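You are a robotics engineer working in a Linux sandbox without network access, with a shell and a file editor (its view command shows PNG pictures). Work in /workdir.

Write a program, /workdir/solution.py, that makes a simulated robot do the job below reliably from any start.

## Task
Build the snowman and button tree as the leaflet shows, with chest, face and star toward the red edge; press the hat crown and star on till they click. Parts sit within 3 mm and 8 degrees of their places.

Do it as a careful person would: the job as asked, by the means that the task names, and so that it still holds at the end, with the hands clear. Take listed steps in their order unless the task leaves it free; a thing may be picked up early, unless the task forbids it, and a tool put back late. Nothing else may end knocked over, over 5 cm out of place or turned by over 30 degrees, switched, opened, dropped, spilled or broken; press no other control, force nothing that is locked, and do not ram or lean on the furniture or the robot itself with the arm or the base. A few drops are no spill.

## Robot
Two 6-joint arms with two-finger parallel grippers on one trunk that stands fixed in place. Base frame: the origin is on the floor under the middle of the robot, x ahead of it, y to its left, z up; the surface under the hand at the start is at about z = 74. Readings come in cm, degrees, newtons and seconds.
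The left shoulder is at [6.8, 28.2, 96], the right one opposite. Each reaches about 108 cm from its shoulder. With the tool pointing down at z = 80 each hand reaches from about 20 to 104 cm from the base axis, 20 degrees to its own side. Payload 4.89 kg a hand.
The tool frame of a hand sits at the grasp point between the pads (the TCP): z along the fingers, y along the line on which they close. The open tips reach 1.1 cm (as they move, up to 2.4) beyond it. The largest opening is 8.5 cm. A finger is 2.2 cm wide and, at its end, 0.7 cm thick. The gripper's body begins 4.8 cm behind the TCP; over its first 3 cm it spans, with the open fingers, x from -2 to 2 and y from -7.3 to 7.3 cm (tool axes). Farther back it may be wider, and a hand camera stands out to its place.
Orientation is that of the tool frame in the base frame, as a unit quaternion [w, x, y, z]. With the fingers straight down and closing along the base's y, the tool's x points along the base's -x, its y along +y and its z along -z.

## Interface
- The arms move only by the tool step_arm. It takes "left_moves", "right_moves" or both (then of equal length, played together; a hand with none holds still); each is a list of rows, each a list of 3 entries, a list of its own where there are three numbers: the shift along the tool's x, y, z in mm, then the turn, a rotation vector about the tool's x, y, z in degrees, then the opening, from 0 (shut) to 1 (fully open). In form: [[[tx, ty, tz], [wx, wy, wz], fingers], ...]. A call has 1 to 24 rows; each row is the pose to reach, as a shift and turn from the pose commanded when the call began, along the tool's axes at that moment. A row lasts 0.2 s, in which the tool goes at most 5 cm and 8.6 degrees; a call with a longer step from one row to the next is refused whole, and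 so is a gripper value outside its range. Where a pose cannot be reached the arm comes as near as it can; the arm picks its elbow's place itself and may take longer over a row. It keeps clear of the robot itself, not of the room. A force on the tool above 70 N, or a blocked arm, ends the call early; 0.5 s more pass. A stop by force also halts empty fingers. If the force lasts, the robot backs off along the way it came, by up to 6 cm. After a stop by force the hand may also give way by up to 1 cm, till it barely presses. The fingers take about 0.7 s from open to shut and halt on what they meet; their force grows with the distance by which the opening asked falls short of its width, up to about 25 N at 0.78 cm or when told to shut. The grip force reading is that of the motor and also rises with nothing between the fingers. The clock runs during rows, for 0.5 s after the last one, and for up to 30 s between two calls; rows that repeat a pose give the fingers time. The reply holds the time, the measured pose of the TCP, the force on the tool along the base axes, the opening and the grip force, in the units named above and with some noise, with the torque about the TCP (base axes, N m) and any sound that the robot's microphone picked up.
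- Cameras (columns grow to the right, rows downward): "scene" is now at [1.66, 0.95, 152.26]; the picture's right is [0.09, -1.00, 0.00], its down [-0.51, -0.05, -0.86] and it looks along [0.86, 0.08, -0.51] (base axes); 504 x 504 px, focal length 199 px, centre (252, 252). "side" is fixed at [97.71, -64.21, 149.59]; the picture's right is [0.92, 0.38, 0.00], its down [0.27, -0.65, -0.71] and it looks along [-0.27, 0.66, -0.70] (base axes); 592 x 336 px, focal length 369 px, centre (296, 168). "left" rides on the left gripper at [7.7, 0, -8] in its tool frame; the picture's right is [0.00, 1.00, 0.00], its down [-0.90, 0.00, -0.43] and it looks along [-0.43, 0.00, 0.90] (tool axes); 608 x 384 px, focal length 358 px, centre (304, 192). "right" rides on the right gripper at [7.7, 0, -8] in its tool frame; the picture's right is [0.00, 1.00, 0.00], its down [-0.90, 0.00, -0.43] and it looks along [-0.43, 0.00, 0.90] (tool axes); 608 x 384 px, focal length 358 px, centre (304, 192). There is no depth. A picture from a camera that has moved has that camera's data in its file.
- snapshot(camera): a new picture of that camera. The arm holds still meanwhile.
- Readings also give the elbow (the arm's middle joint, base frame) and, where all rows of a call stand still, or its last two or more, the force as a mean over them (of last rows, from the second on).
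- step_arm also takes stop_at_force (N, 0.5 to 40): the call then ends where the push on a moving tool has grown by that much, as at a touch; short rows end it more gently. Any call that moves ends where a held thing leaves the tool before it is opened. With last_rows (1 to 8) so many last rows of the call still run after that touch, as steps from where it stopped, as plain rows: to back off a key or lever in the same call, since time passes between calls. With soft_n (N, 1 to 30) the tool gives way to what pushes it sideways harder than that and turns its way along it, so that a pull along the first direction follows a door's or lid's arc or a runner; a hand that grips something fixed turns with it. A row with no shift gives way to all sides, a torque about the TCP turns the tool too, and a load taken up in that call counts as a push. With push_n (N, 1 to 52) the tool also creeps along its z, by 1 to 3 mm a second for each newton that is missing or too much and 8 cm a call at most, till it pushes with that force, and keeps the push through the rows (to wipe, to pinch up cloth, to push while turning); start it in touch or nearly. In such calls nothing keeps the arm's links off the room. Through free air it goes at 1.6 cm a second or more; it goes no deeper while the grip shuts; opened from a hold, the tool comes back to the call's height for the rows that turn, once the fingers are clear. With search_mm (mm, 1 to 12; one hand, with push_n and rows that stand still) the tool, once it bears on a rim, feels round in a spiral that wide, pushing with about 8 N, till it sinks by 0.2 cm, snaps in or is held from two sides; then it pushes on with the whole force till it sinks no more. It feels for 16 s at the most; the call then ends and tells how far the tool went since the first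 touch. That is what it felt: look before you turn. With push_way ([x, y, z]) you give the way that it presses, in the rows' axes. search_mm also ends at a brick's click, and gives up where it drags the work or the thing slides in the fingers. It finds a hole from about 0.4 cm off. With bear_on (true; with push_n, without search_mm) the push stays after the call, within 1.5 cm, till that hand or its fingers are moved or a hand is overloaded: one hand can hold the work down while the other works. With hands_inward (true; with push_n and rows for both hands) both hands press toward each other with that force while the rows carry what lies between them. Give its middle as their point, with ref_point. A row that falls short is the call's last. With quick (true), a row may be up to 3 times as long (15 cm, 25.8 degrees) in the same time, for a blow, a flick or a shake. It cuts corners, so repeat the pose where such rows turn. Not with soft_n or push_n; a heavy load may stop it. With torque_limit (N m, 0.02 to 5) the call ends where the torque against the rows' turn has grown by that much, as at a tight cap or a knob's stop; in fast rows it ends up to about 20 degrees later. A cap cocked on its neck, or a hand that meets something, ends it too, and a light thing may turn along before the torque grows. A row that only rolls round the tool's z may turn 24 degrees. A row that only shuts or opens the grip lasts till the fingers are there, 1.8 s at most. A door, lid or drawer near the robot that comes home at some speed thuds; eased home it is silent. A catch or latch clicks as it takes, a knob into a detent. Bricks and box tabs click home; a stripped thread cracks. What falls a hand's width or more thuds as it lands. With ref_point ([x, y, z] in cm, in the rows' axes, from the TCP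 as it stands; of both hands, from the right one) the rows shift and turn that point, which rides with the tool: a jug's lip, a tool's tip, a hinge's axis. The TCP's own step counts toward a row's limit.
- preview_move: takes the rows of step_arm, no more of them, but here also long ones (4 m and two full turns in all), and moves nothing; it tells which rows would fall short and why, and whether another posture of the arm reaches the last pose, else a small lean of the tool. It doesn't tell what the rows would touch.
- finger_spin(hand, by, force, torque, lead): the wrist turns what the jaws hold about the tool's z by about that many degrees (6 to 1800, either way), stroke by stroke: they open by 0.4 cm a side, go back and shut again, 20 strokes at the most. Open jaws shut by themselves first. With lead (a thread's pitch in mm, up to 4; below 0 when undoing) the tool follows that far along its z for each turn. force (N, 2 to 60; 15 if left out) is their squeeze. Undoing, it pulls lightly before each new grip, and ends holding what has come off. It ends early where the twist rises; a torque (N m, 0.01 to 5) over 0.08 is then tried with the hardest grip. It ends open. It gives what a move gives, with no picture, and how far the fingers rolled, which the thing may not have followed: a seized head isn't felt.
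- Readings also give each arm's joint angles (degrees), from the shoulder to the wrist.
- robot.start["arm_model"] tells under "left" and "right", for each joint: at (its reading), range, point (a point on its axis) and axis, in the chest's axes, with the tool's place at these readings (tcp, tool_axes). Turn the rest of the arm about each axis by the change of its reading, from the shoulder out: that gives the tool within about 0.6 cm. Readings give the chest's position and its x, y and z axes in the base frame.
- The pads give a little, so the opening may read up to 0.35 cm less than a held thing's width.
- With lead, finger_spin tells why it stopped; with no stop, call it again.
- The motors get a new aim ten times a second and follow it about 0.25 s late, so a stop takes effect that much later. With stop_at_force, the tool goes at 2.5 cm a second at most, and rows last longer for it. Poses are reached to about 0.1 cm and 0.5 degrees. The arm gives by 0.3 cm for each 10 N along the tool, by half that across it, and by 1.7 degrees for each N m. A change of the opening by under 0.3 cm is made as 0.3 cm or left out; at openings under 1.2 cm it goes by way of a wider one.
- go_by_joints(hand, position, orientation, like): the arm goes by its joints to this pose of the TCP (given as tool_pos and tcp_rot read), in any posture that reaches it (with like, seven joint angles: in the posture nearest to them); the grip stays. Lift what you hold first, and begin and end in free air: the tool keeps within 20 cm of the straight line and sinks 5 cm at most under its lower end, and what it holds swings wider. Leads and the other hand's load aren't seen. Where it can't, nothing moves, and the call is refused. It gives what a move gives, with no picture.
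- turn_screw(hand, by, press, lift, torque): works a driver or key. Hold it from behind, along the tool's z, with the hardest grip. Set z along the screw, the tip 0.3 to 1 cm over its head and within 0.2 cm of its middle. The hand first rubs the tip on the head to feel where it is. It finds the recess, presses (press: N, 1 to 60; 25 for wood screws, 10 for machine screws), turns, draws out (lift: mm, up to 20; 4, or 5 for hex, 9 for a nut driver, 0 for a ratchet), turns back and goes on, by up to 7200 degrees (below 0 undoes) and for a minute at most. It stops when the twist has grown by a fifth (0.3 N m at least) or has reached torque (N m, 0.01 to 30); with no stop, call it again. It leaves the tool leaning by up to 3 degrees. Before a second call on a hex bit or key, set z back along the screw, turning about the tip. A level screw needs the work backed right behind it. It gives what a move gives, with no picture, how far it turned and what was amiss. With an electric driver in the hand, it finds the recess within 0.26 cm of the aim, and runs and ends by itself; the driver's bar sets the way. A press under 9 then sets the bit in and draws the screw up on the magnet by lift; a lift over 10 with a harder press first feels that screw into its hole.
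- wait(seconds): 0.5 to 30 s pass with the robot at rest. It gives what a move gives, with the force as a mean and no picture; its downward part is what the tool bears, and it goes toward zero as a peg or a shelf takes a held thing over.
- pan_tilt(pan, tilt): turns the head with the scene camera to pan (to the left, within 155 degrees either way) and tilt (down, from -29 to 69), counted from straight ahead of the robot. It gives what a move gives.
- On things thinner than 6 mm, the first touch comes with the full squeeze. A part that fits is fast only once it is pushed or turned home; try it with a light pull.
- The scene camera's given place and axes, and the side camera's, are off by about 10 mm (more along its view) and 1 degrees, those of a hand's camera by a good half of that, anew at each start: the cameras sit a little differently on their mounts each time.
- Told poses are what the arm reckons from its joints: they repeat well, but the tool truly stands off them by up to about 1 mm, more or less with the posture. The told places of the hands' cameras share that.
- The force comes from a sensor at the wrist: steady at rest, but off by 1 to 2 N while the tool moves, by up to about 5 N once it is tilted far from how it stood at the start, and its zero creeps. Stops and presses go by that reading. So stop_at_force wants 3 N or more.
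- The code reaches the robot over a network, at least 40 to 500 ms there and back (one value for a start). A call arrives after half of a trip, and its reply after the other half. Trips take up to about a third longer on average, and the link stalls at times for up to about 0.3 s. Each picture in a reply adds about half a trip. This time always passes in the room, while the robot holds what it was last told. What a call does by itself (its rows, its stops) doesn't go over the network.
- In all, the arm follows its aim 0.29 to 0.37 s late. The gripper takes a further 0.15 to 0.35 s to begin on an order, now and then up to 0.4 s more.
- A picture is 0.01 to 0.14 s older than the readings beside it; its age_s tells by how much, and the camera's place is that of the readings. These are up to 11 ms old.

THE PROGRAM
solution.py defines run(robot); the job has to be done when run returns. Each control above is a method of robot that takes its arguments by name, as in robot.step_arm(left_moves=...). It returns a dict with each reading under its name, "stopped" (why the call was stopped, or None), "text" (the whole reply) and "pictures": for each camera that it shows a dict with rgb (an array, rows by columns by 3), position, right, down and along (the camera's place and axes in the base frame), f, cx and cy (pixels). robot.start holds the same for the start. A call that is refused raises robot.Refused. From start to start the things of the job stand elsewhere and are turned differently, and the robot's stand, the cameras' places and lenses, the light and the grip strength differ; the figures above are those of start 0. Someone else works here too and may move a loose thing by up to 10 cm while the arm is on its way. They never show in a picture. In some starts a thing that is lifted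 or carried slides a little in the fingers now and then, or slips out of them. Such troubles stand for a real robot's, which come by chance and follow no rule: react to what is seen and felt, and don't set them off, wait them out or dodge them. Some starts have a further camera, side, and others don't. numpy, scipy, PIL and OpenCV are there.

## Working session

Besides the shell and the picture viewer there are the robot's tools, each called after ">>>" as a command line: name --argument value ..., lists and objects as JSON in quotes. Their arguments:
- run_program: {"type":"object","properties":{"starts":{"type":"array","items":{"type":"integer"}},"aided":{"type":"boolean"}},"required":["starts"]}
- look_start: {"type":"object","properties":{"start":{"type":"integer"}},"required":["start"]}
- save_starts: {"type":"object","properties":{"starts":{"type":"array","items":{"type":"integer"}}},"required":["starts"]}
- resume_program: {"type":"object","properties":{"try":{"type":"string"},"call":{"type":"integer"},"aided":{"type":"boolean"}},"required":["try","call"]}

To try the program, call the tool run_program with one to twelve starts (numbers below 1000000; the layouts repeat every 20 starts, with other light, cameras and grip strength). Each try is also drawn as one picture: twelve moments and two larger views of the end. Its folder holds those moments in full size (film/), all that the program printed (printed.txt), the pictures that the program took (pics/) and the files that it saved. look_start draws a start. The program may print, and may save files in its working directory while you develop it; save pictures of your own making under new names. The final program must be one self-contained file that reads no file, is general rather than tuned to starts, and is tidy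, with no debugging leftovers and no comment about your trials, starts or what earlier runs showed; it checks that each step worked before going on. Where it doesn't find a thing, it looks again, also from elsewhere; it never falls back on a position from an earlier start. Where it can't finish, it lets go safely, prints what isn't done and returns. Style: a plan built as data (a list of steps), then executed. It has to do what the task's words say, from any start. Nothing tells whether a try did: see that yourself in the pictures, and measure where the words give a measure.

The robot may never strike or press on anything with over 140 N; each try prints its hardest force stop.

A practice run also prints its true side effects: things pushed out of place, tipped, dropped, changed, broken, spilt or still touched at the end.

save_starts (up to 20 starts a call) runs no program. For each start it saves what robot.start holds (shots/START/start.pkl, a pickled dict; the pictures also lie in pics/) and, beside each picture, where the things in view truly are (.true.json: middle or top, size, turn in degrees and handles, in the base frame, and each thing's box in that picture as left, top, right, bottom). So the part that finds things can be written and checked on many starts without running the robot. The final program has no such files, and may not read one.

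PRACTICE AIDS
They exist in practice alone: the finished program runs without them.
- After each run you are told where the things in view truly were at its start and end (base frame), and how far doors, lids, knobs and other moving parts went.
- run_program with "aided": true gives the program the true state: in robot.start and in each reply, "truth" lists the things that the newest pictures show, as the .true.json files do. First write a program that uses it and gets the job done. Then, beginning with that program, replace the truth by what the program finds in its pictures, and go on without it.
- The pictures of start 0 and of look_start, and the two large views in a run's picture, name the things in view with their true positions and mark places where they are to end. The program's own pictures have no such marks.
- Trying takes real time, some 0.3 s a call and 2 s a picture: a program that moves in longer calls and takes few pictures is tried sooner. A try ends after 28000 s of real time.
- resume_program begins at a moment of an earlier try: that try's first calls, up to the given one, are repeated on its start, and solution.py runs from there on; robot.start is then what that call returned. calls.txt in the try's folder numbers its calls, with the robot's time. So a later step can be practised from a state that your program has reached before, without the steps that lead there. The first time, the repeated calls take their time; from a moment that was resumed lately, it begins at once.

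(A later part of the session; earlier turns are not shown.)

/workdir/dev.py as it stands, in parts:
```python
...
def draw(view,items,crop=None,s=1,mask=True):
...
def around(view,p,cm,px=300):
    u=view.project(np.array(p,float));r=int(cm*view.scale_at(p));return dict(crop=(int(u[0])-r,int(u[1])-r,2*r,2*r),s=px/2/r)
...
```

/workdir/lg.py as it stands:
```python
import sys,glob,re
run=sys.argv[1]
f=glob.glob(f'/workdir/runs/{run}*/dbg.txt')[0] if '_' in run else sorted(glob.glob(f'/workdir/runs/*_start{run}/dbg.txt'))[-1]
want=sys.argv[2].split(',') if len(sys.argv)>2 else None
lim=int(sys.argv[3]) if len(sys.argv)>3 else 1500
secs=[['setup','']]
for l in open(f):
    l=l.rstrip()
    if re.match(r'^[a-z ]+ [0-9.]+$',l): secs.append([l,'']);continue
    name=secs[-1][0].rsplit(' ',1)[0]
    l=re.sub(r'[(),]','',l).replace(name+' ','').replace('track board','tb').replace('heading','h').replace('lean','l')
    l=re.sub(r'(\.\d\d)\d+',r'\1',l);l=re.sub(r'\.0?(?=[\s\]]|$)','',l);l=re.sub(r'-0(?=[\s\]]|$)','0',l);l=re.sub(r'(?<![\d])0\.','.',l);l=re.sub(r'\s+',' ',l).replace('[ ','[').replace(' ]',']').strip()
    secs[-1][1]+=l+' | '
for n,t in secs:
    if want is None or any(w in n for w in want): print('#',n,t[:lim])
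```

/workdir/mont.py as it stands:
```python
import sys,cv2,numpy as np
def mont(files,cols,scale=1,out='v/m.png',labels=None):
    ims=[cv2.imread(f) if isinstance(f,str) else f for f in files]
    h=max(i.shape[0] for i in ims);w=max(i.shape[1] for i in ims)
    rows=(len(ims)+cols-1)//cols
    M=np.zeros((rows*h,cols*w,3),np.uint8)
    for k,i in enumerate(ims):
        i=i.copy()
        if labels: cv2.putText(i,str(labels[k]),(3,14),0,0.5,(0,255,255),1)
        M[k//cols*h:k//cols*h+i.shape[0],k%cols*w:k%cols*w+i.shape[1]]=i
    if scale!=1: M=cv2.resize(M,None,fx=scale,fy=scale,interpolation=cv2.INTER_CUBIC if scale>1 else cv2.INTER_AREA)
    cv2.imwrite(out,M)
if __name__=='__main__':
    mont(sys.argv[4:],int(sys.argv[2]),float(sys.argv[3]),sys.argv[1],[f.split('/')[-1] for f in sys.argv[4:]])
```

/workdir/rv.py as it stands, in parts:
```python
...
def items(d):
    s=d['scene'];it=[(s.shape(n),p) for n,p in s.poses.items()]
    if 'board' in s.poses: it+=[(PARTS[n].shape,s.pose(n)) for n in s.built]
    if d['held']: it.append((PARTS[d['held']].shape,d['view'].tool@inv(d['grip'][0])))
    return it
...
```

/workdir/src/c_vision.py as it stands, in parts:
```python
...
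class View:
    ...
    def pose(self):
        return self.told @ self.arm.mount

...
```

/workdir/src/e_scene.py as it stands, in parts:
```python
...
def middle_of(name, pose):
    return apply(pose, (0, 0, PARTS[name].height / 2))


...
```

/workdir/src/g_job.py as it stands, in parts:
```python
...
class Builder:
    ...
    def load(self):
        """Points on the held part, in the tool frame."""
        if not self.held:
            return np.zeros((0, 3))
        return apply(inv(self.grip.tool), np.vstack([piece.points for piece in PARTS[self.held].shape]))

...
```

>>> resume_program --try "runs/010_start209" --call 186

```text
start 209: the program ran to its end; ended at 332 s after 4 calls; force stops 1, the hardest at 72 N; side effects: none; picture: runs/013_start209/film.png
truly, at the start (base frame, cm): snow board middle [62.3, -1.5, 82.6], turned 8.0 degrees; large snowball middle [65.0, 28.0, 76.7], turned -89.0 degrees; snowman chest middle [74.7, 26.2, 76.3], turned 9.0 degrees; scarf ring middle [55.6, 36.3, 75.0], turned -89.0 degrees; snowman head middle [55.3, 19.3, 76.0], turned -89.0 degrees; hat brim middle [65.1, 19.5, 74.9], turned -89.0 degrees; hat band middle [77.4, 34.1, 74.9], turned 96.0 degrees; tree trunk middle [63.5, -24.4, 75.6], turned -92.0 degrees; widest green tree button middle [63.3, -32.9, 75.0], turned -92.0 degrees; widest teal tree button middle [54.3, -24.1, 75.0], turned -92.0 degrees; large green tree button middle [72.7, -24.6, 75.0], turned -92.0 degrees; large teal tree button middle [53.9, -41.1, 75.0], turned -92.0 degrees; medium green tree button middle [81.6, -22.1, 74.5], turned 178.0 degrees; medium teal tree button middle [63.1, -41.4, 75.0], turned -92.0 degrees; small green tree button middle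 [54.1, -32.6, 75.0], turned -92.0 degrees; small teal tree button middle [74.3, 19.6, 75.0], turned -89.0 degrees
truly, at the end (base frame, cm): snow board middle [75.7, 26.7, 82.6], turned -5.0 degrees; large snowball middle [70.2, 28.3, 78.2], turned -81.0 degrees; snowman chest middle [79.7, 44.6, 76.3], turned 8.0 degrees; scarf ring middle [60.8, 55.1, 75.0], turned -91.0 degrees; snowman head middle [60.2, 38.3, 76.0], turned -91.0 degrees; hat brim middle [70.0, 38.0, 74.9], turned -90.0 degrees; widest green tree button middle [63.3, -32.9, 75.0], turned -92.0 degrees; widest teal tree button middle [54.3, -24.1, 75.0], turned -92.0 degrees; large green tree button middle [72.7, -24.6, 75.0], turned -92.0 degrees; large teal tree button middle [53.9, -41.1, 75.0], turned -92.0 degrees; medium green tree button middle [81.6, -22.1, 74.5], turned 178.0 degrees; medium teal tree button middle [63.1, -41.4, 75.0], turned -92.0 degrees; small green tree button middle [54.1, -32.6, 75.0], turned -92.0 degrees; tiny present middle [75.4, 23.8, 77.2], turned 175.0 degrees; hat crown middle [60.8, 46.8, 75.5], turned -90.0 degrees; gold star middle [74.5, -30.3, 75.3], turned 82.0 degrees
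[-12.0, 25.6, 0.0, 75.0, 68.2, 82.8, 9.7] [24.08, 45.11, 134.29] [60.72, 36.84, 101.48]
```

```bash
cd /workdir; ls runs/013_start209/pics | tail -8; python mont.py v/a.png 2 1.4 $(ls runs/013_start209/pics/*png | tail -3)
```

```text
225_scene.json
225_scene.png
226_left.json
226_left.png
227_side.json
227_side.png
```

View /workdir/v/a.png

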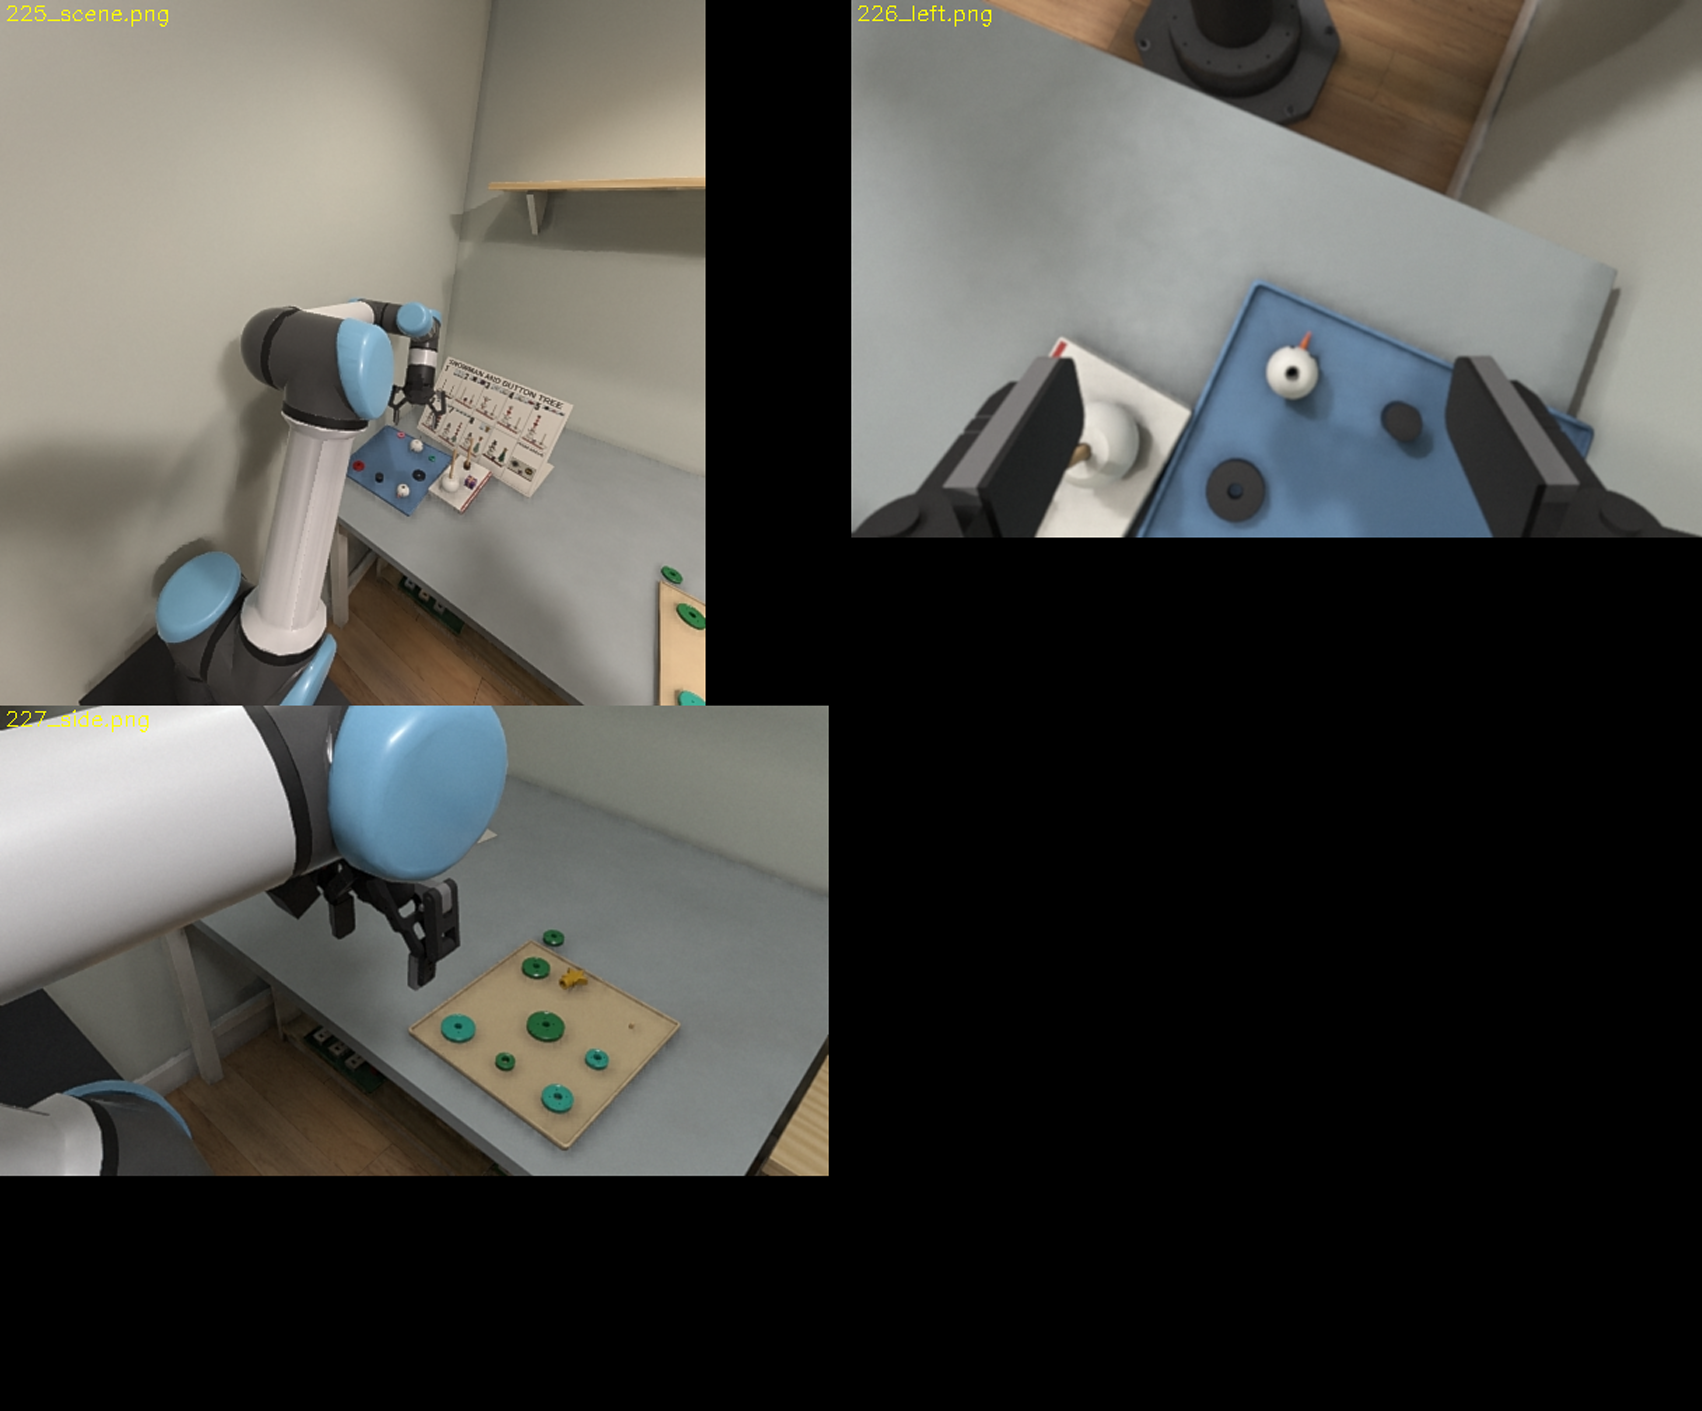

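```bash
cd /workdir; cat > t21.py <<'EOF'
from dev import *
ims=[]
for k in range(20):
    s=pickle.load(open(f'shots/{k}/start.pkl','rb'));p=s['pictures']['scene']
    xs,ys=np.meshgrid(np.arange(125,25,-.5),np.arange(85,10,-.5),indexing='ij')
    P=np.dstack([xs,ys,0*xs+74])-p['position'];z=P@p['along']
    u=(p['f']*(P@p['right'])/z+p['cx']-.5).astype(np.float32);v=(p['f']*(P@p['down'])/z+p['cy']-.5).astype(np.float32)
    im=cv2.remap(p['rgb'][...,::-1].copy(),u,v,cv2.INTER_CUBIC);im=cv2.resize(im,None,fx=1.7,fy=1.7)
    im=np.clip((im.astype(float)/np.median(im)-.35)*190,0,255).astype(np.uint8)
    for y in (50,60,70): 
        for x in range(0,340,8): cv2.circle(im,(int((85-y)*3.4),x),0,(0,0,255),-1)
    ims.append(im)
mont(ims,5,1,'v/a.png',list(range(20)))
EOF
python t21.py
```

```text
(no output)
```

View /workdir/v/a.png

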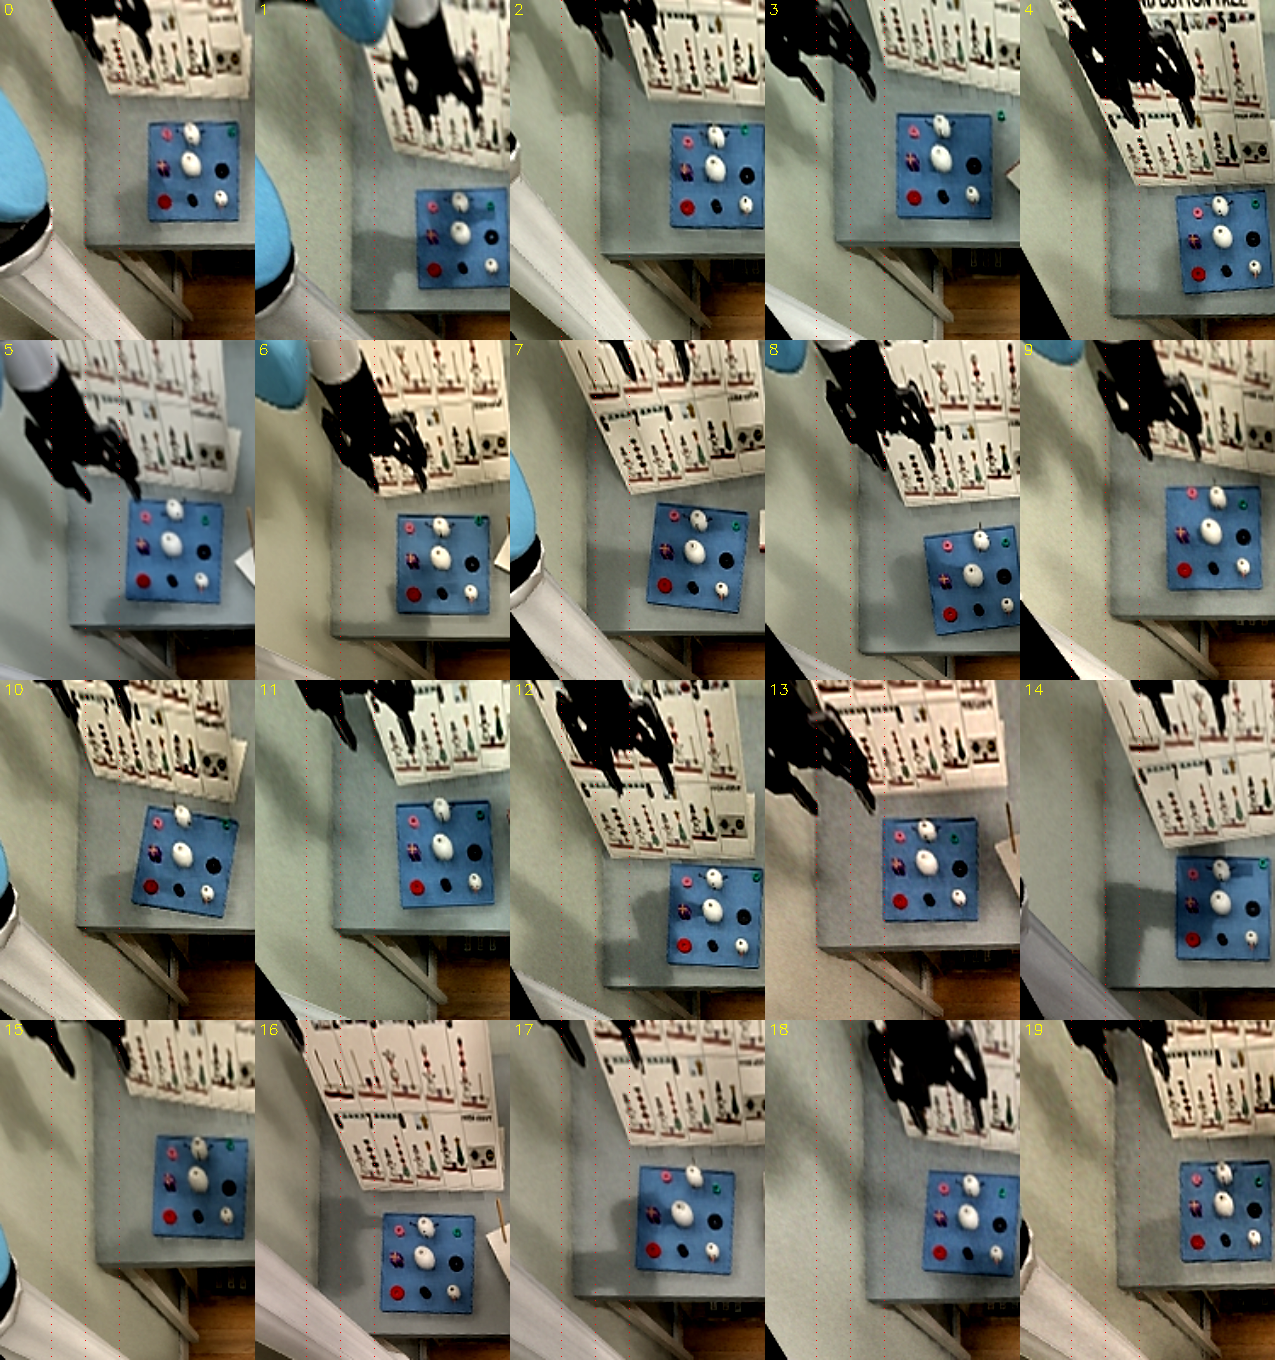

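```bash
cd /workdir; python lg.py 010_start203 star,crown,"large green" 1000; cat > t22.py <<'EOF'
from rv import *
ims=[];lab=[]
for r in ('010_start203','010_start206'):
    L=load(r)
    ks=[k for k,d in enumerate(L) if d['tag'] in('after star','hover star')][-4:]
    for k in ks:
        d=L[k];v=d['view'];p=middle_of('star',v.tool@inv(d['grip'][0]) if d['held'] else d['scene'].pose('star'))
        ims.append(draw(v,items(d) if d['held'] else [(PARTS['star'].shape,d['scene'].pose('star'))],**around(v,p,5,320)));lab.append(f"{r[-3:]} {k} {d['tag']}")
mont(ims,4,1,'v/a.png',lab)
EOF
python t22.py
```

```text
# hat crown 359.0 sight .79 [64.91 31.12 74.43] 0 0 [-.05 -.08 0] | take left cost .1 h -70 l 33 2.6 4.2 | pregrip 1 73 [.02 -.07 .02] | gap 2.6 [-1.8 .3 1.3] | in hand 1 59 [.15 0 .04 0 0 0] 1 60 [.14 0 .16 0 -.44 0] | tb .96 251 [.02 -.03 .12] | place h -127 l 33 short 0 cost 0 | down stopped in row 7 left hand: the force on the tool changed by as much as was asked; the commanded pose now lies on the row's line as far along as the tool got left .23 depth 1.3 [-1.9 .6 3] | heard: snap t 383.6 call 190 | press 14 stopped in row 8 left hand: the force on the tool changed by as much as was asked; the commanded pose now lies on the row's line as far along as the tool got .1 [-.8 1 3.3] heard: snap | tb .99 261 [-.03 .04 -.08] | verify .95 45 [.01 -.05 .12 0 0 0] | 
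# large green button 458.5 sight .95 [102.68 -22.18 73.94] 0 0 [-.02 -.01 .01] | take right cost .4 h -190 l 33 4.5 6.1 | pregrip .06 115 [.11 .02 -.01] | large green button: the is no longer under the fingers; trying again | sight 0 [102.81 -20.83 73.93] 0 0 [.13 1.34 -.01] | sight 0 [103.31 -22.84 73.93] 0 0 [.63 -.67 -.01] | tb .98 44 [.08 -.02 -.1] | track blue tray 0 0 [0 0 0] | track tan tray .75 20 [-.07 0 .09] | sight .96 [110.89 -19.26 73.94] 0 0 [-.03 -.04 .01] | take right cost 3.4 h -160 l 52 4.5 6.1 | pregrip .88 117 [-.04 -.05 0] | gap 4.5 [-.9 -.6 1.1] | in hand 1 91 [.01 0 .04 0 0 0] 1 91 [.02 0 .04 0 2.44 0] | tb .98 104 [.04 .01 -.65] | place h -108 l 52 short .63 cost .4 | down None left .15 depth 7.37 [0 1.5 -.3] | tb .99 255 [.01 -.05 .36] | verify .91 66 [.05 -.04 .09 0 0 0] | 
# star 670.5 sight .77 [93.8 -30.86 74.68] 22.5 86.8 [.01 -.11 .04] | take right cost .5 h -247 l 46 4 5.6 | pregrip .9 101 [-.01 .06 .14] | gap 4 [-2 -3 2.5] | put down [63 -27.6 75.4] 0 95 0 | sight .82 [62.7 -27.59 75.46] 2.1 94.6 [-.18 0 .1] | take right cost .2 h -88 l 45 4 5.6 | pregrip .84 104 [.01 -.02 -.04] | gap 4 [.2 2.5 2] | in hand .89 140 [.04 -.1 .02 0 0 4.34] .82 141 [.18 -.12 .07 0 5.5 1.6] | tb .84 75 [.03 .01 -.27] | place h 220 l -50 short 0 cost .1 | down None left .28 depth 1.4 [.4 -.2 4.5] | press 14 None 0 [-.3 .9 12.7] | press 24 None -.31 [-.5 -.2 13.6] | press 34 stopped in row 4 right hand: the held thing left the tool; the commanded pose is now the measured one -1.38 [-.7 -.2 1.2] | tb 1 215 [-.02 -.35 -1.35] | verify .32 56 [-.05 .01 .01 0 0 .06] | tb .99 231 [-.01 .04 .01] | verify .28 43 [-.03 -.07 0 0 0 -3.56] | tb .99 228 [0 -.02 -.1] | verify .36 48 [-.03 -.07 .13 0 0 -7.28] | star: the does not sit as it should; trying again | tb .96 204 [-.04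 .01 .02] | track bl
```

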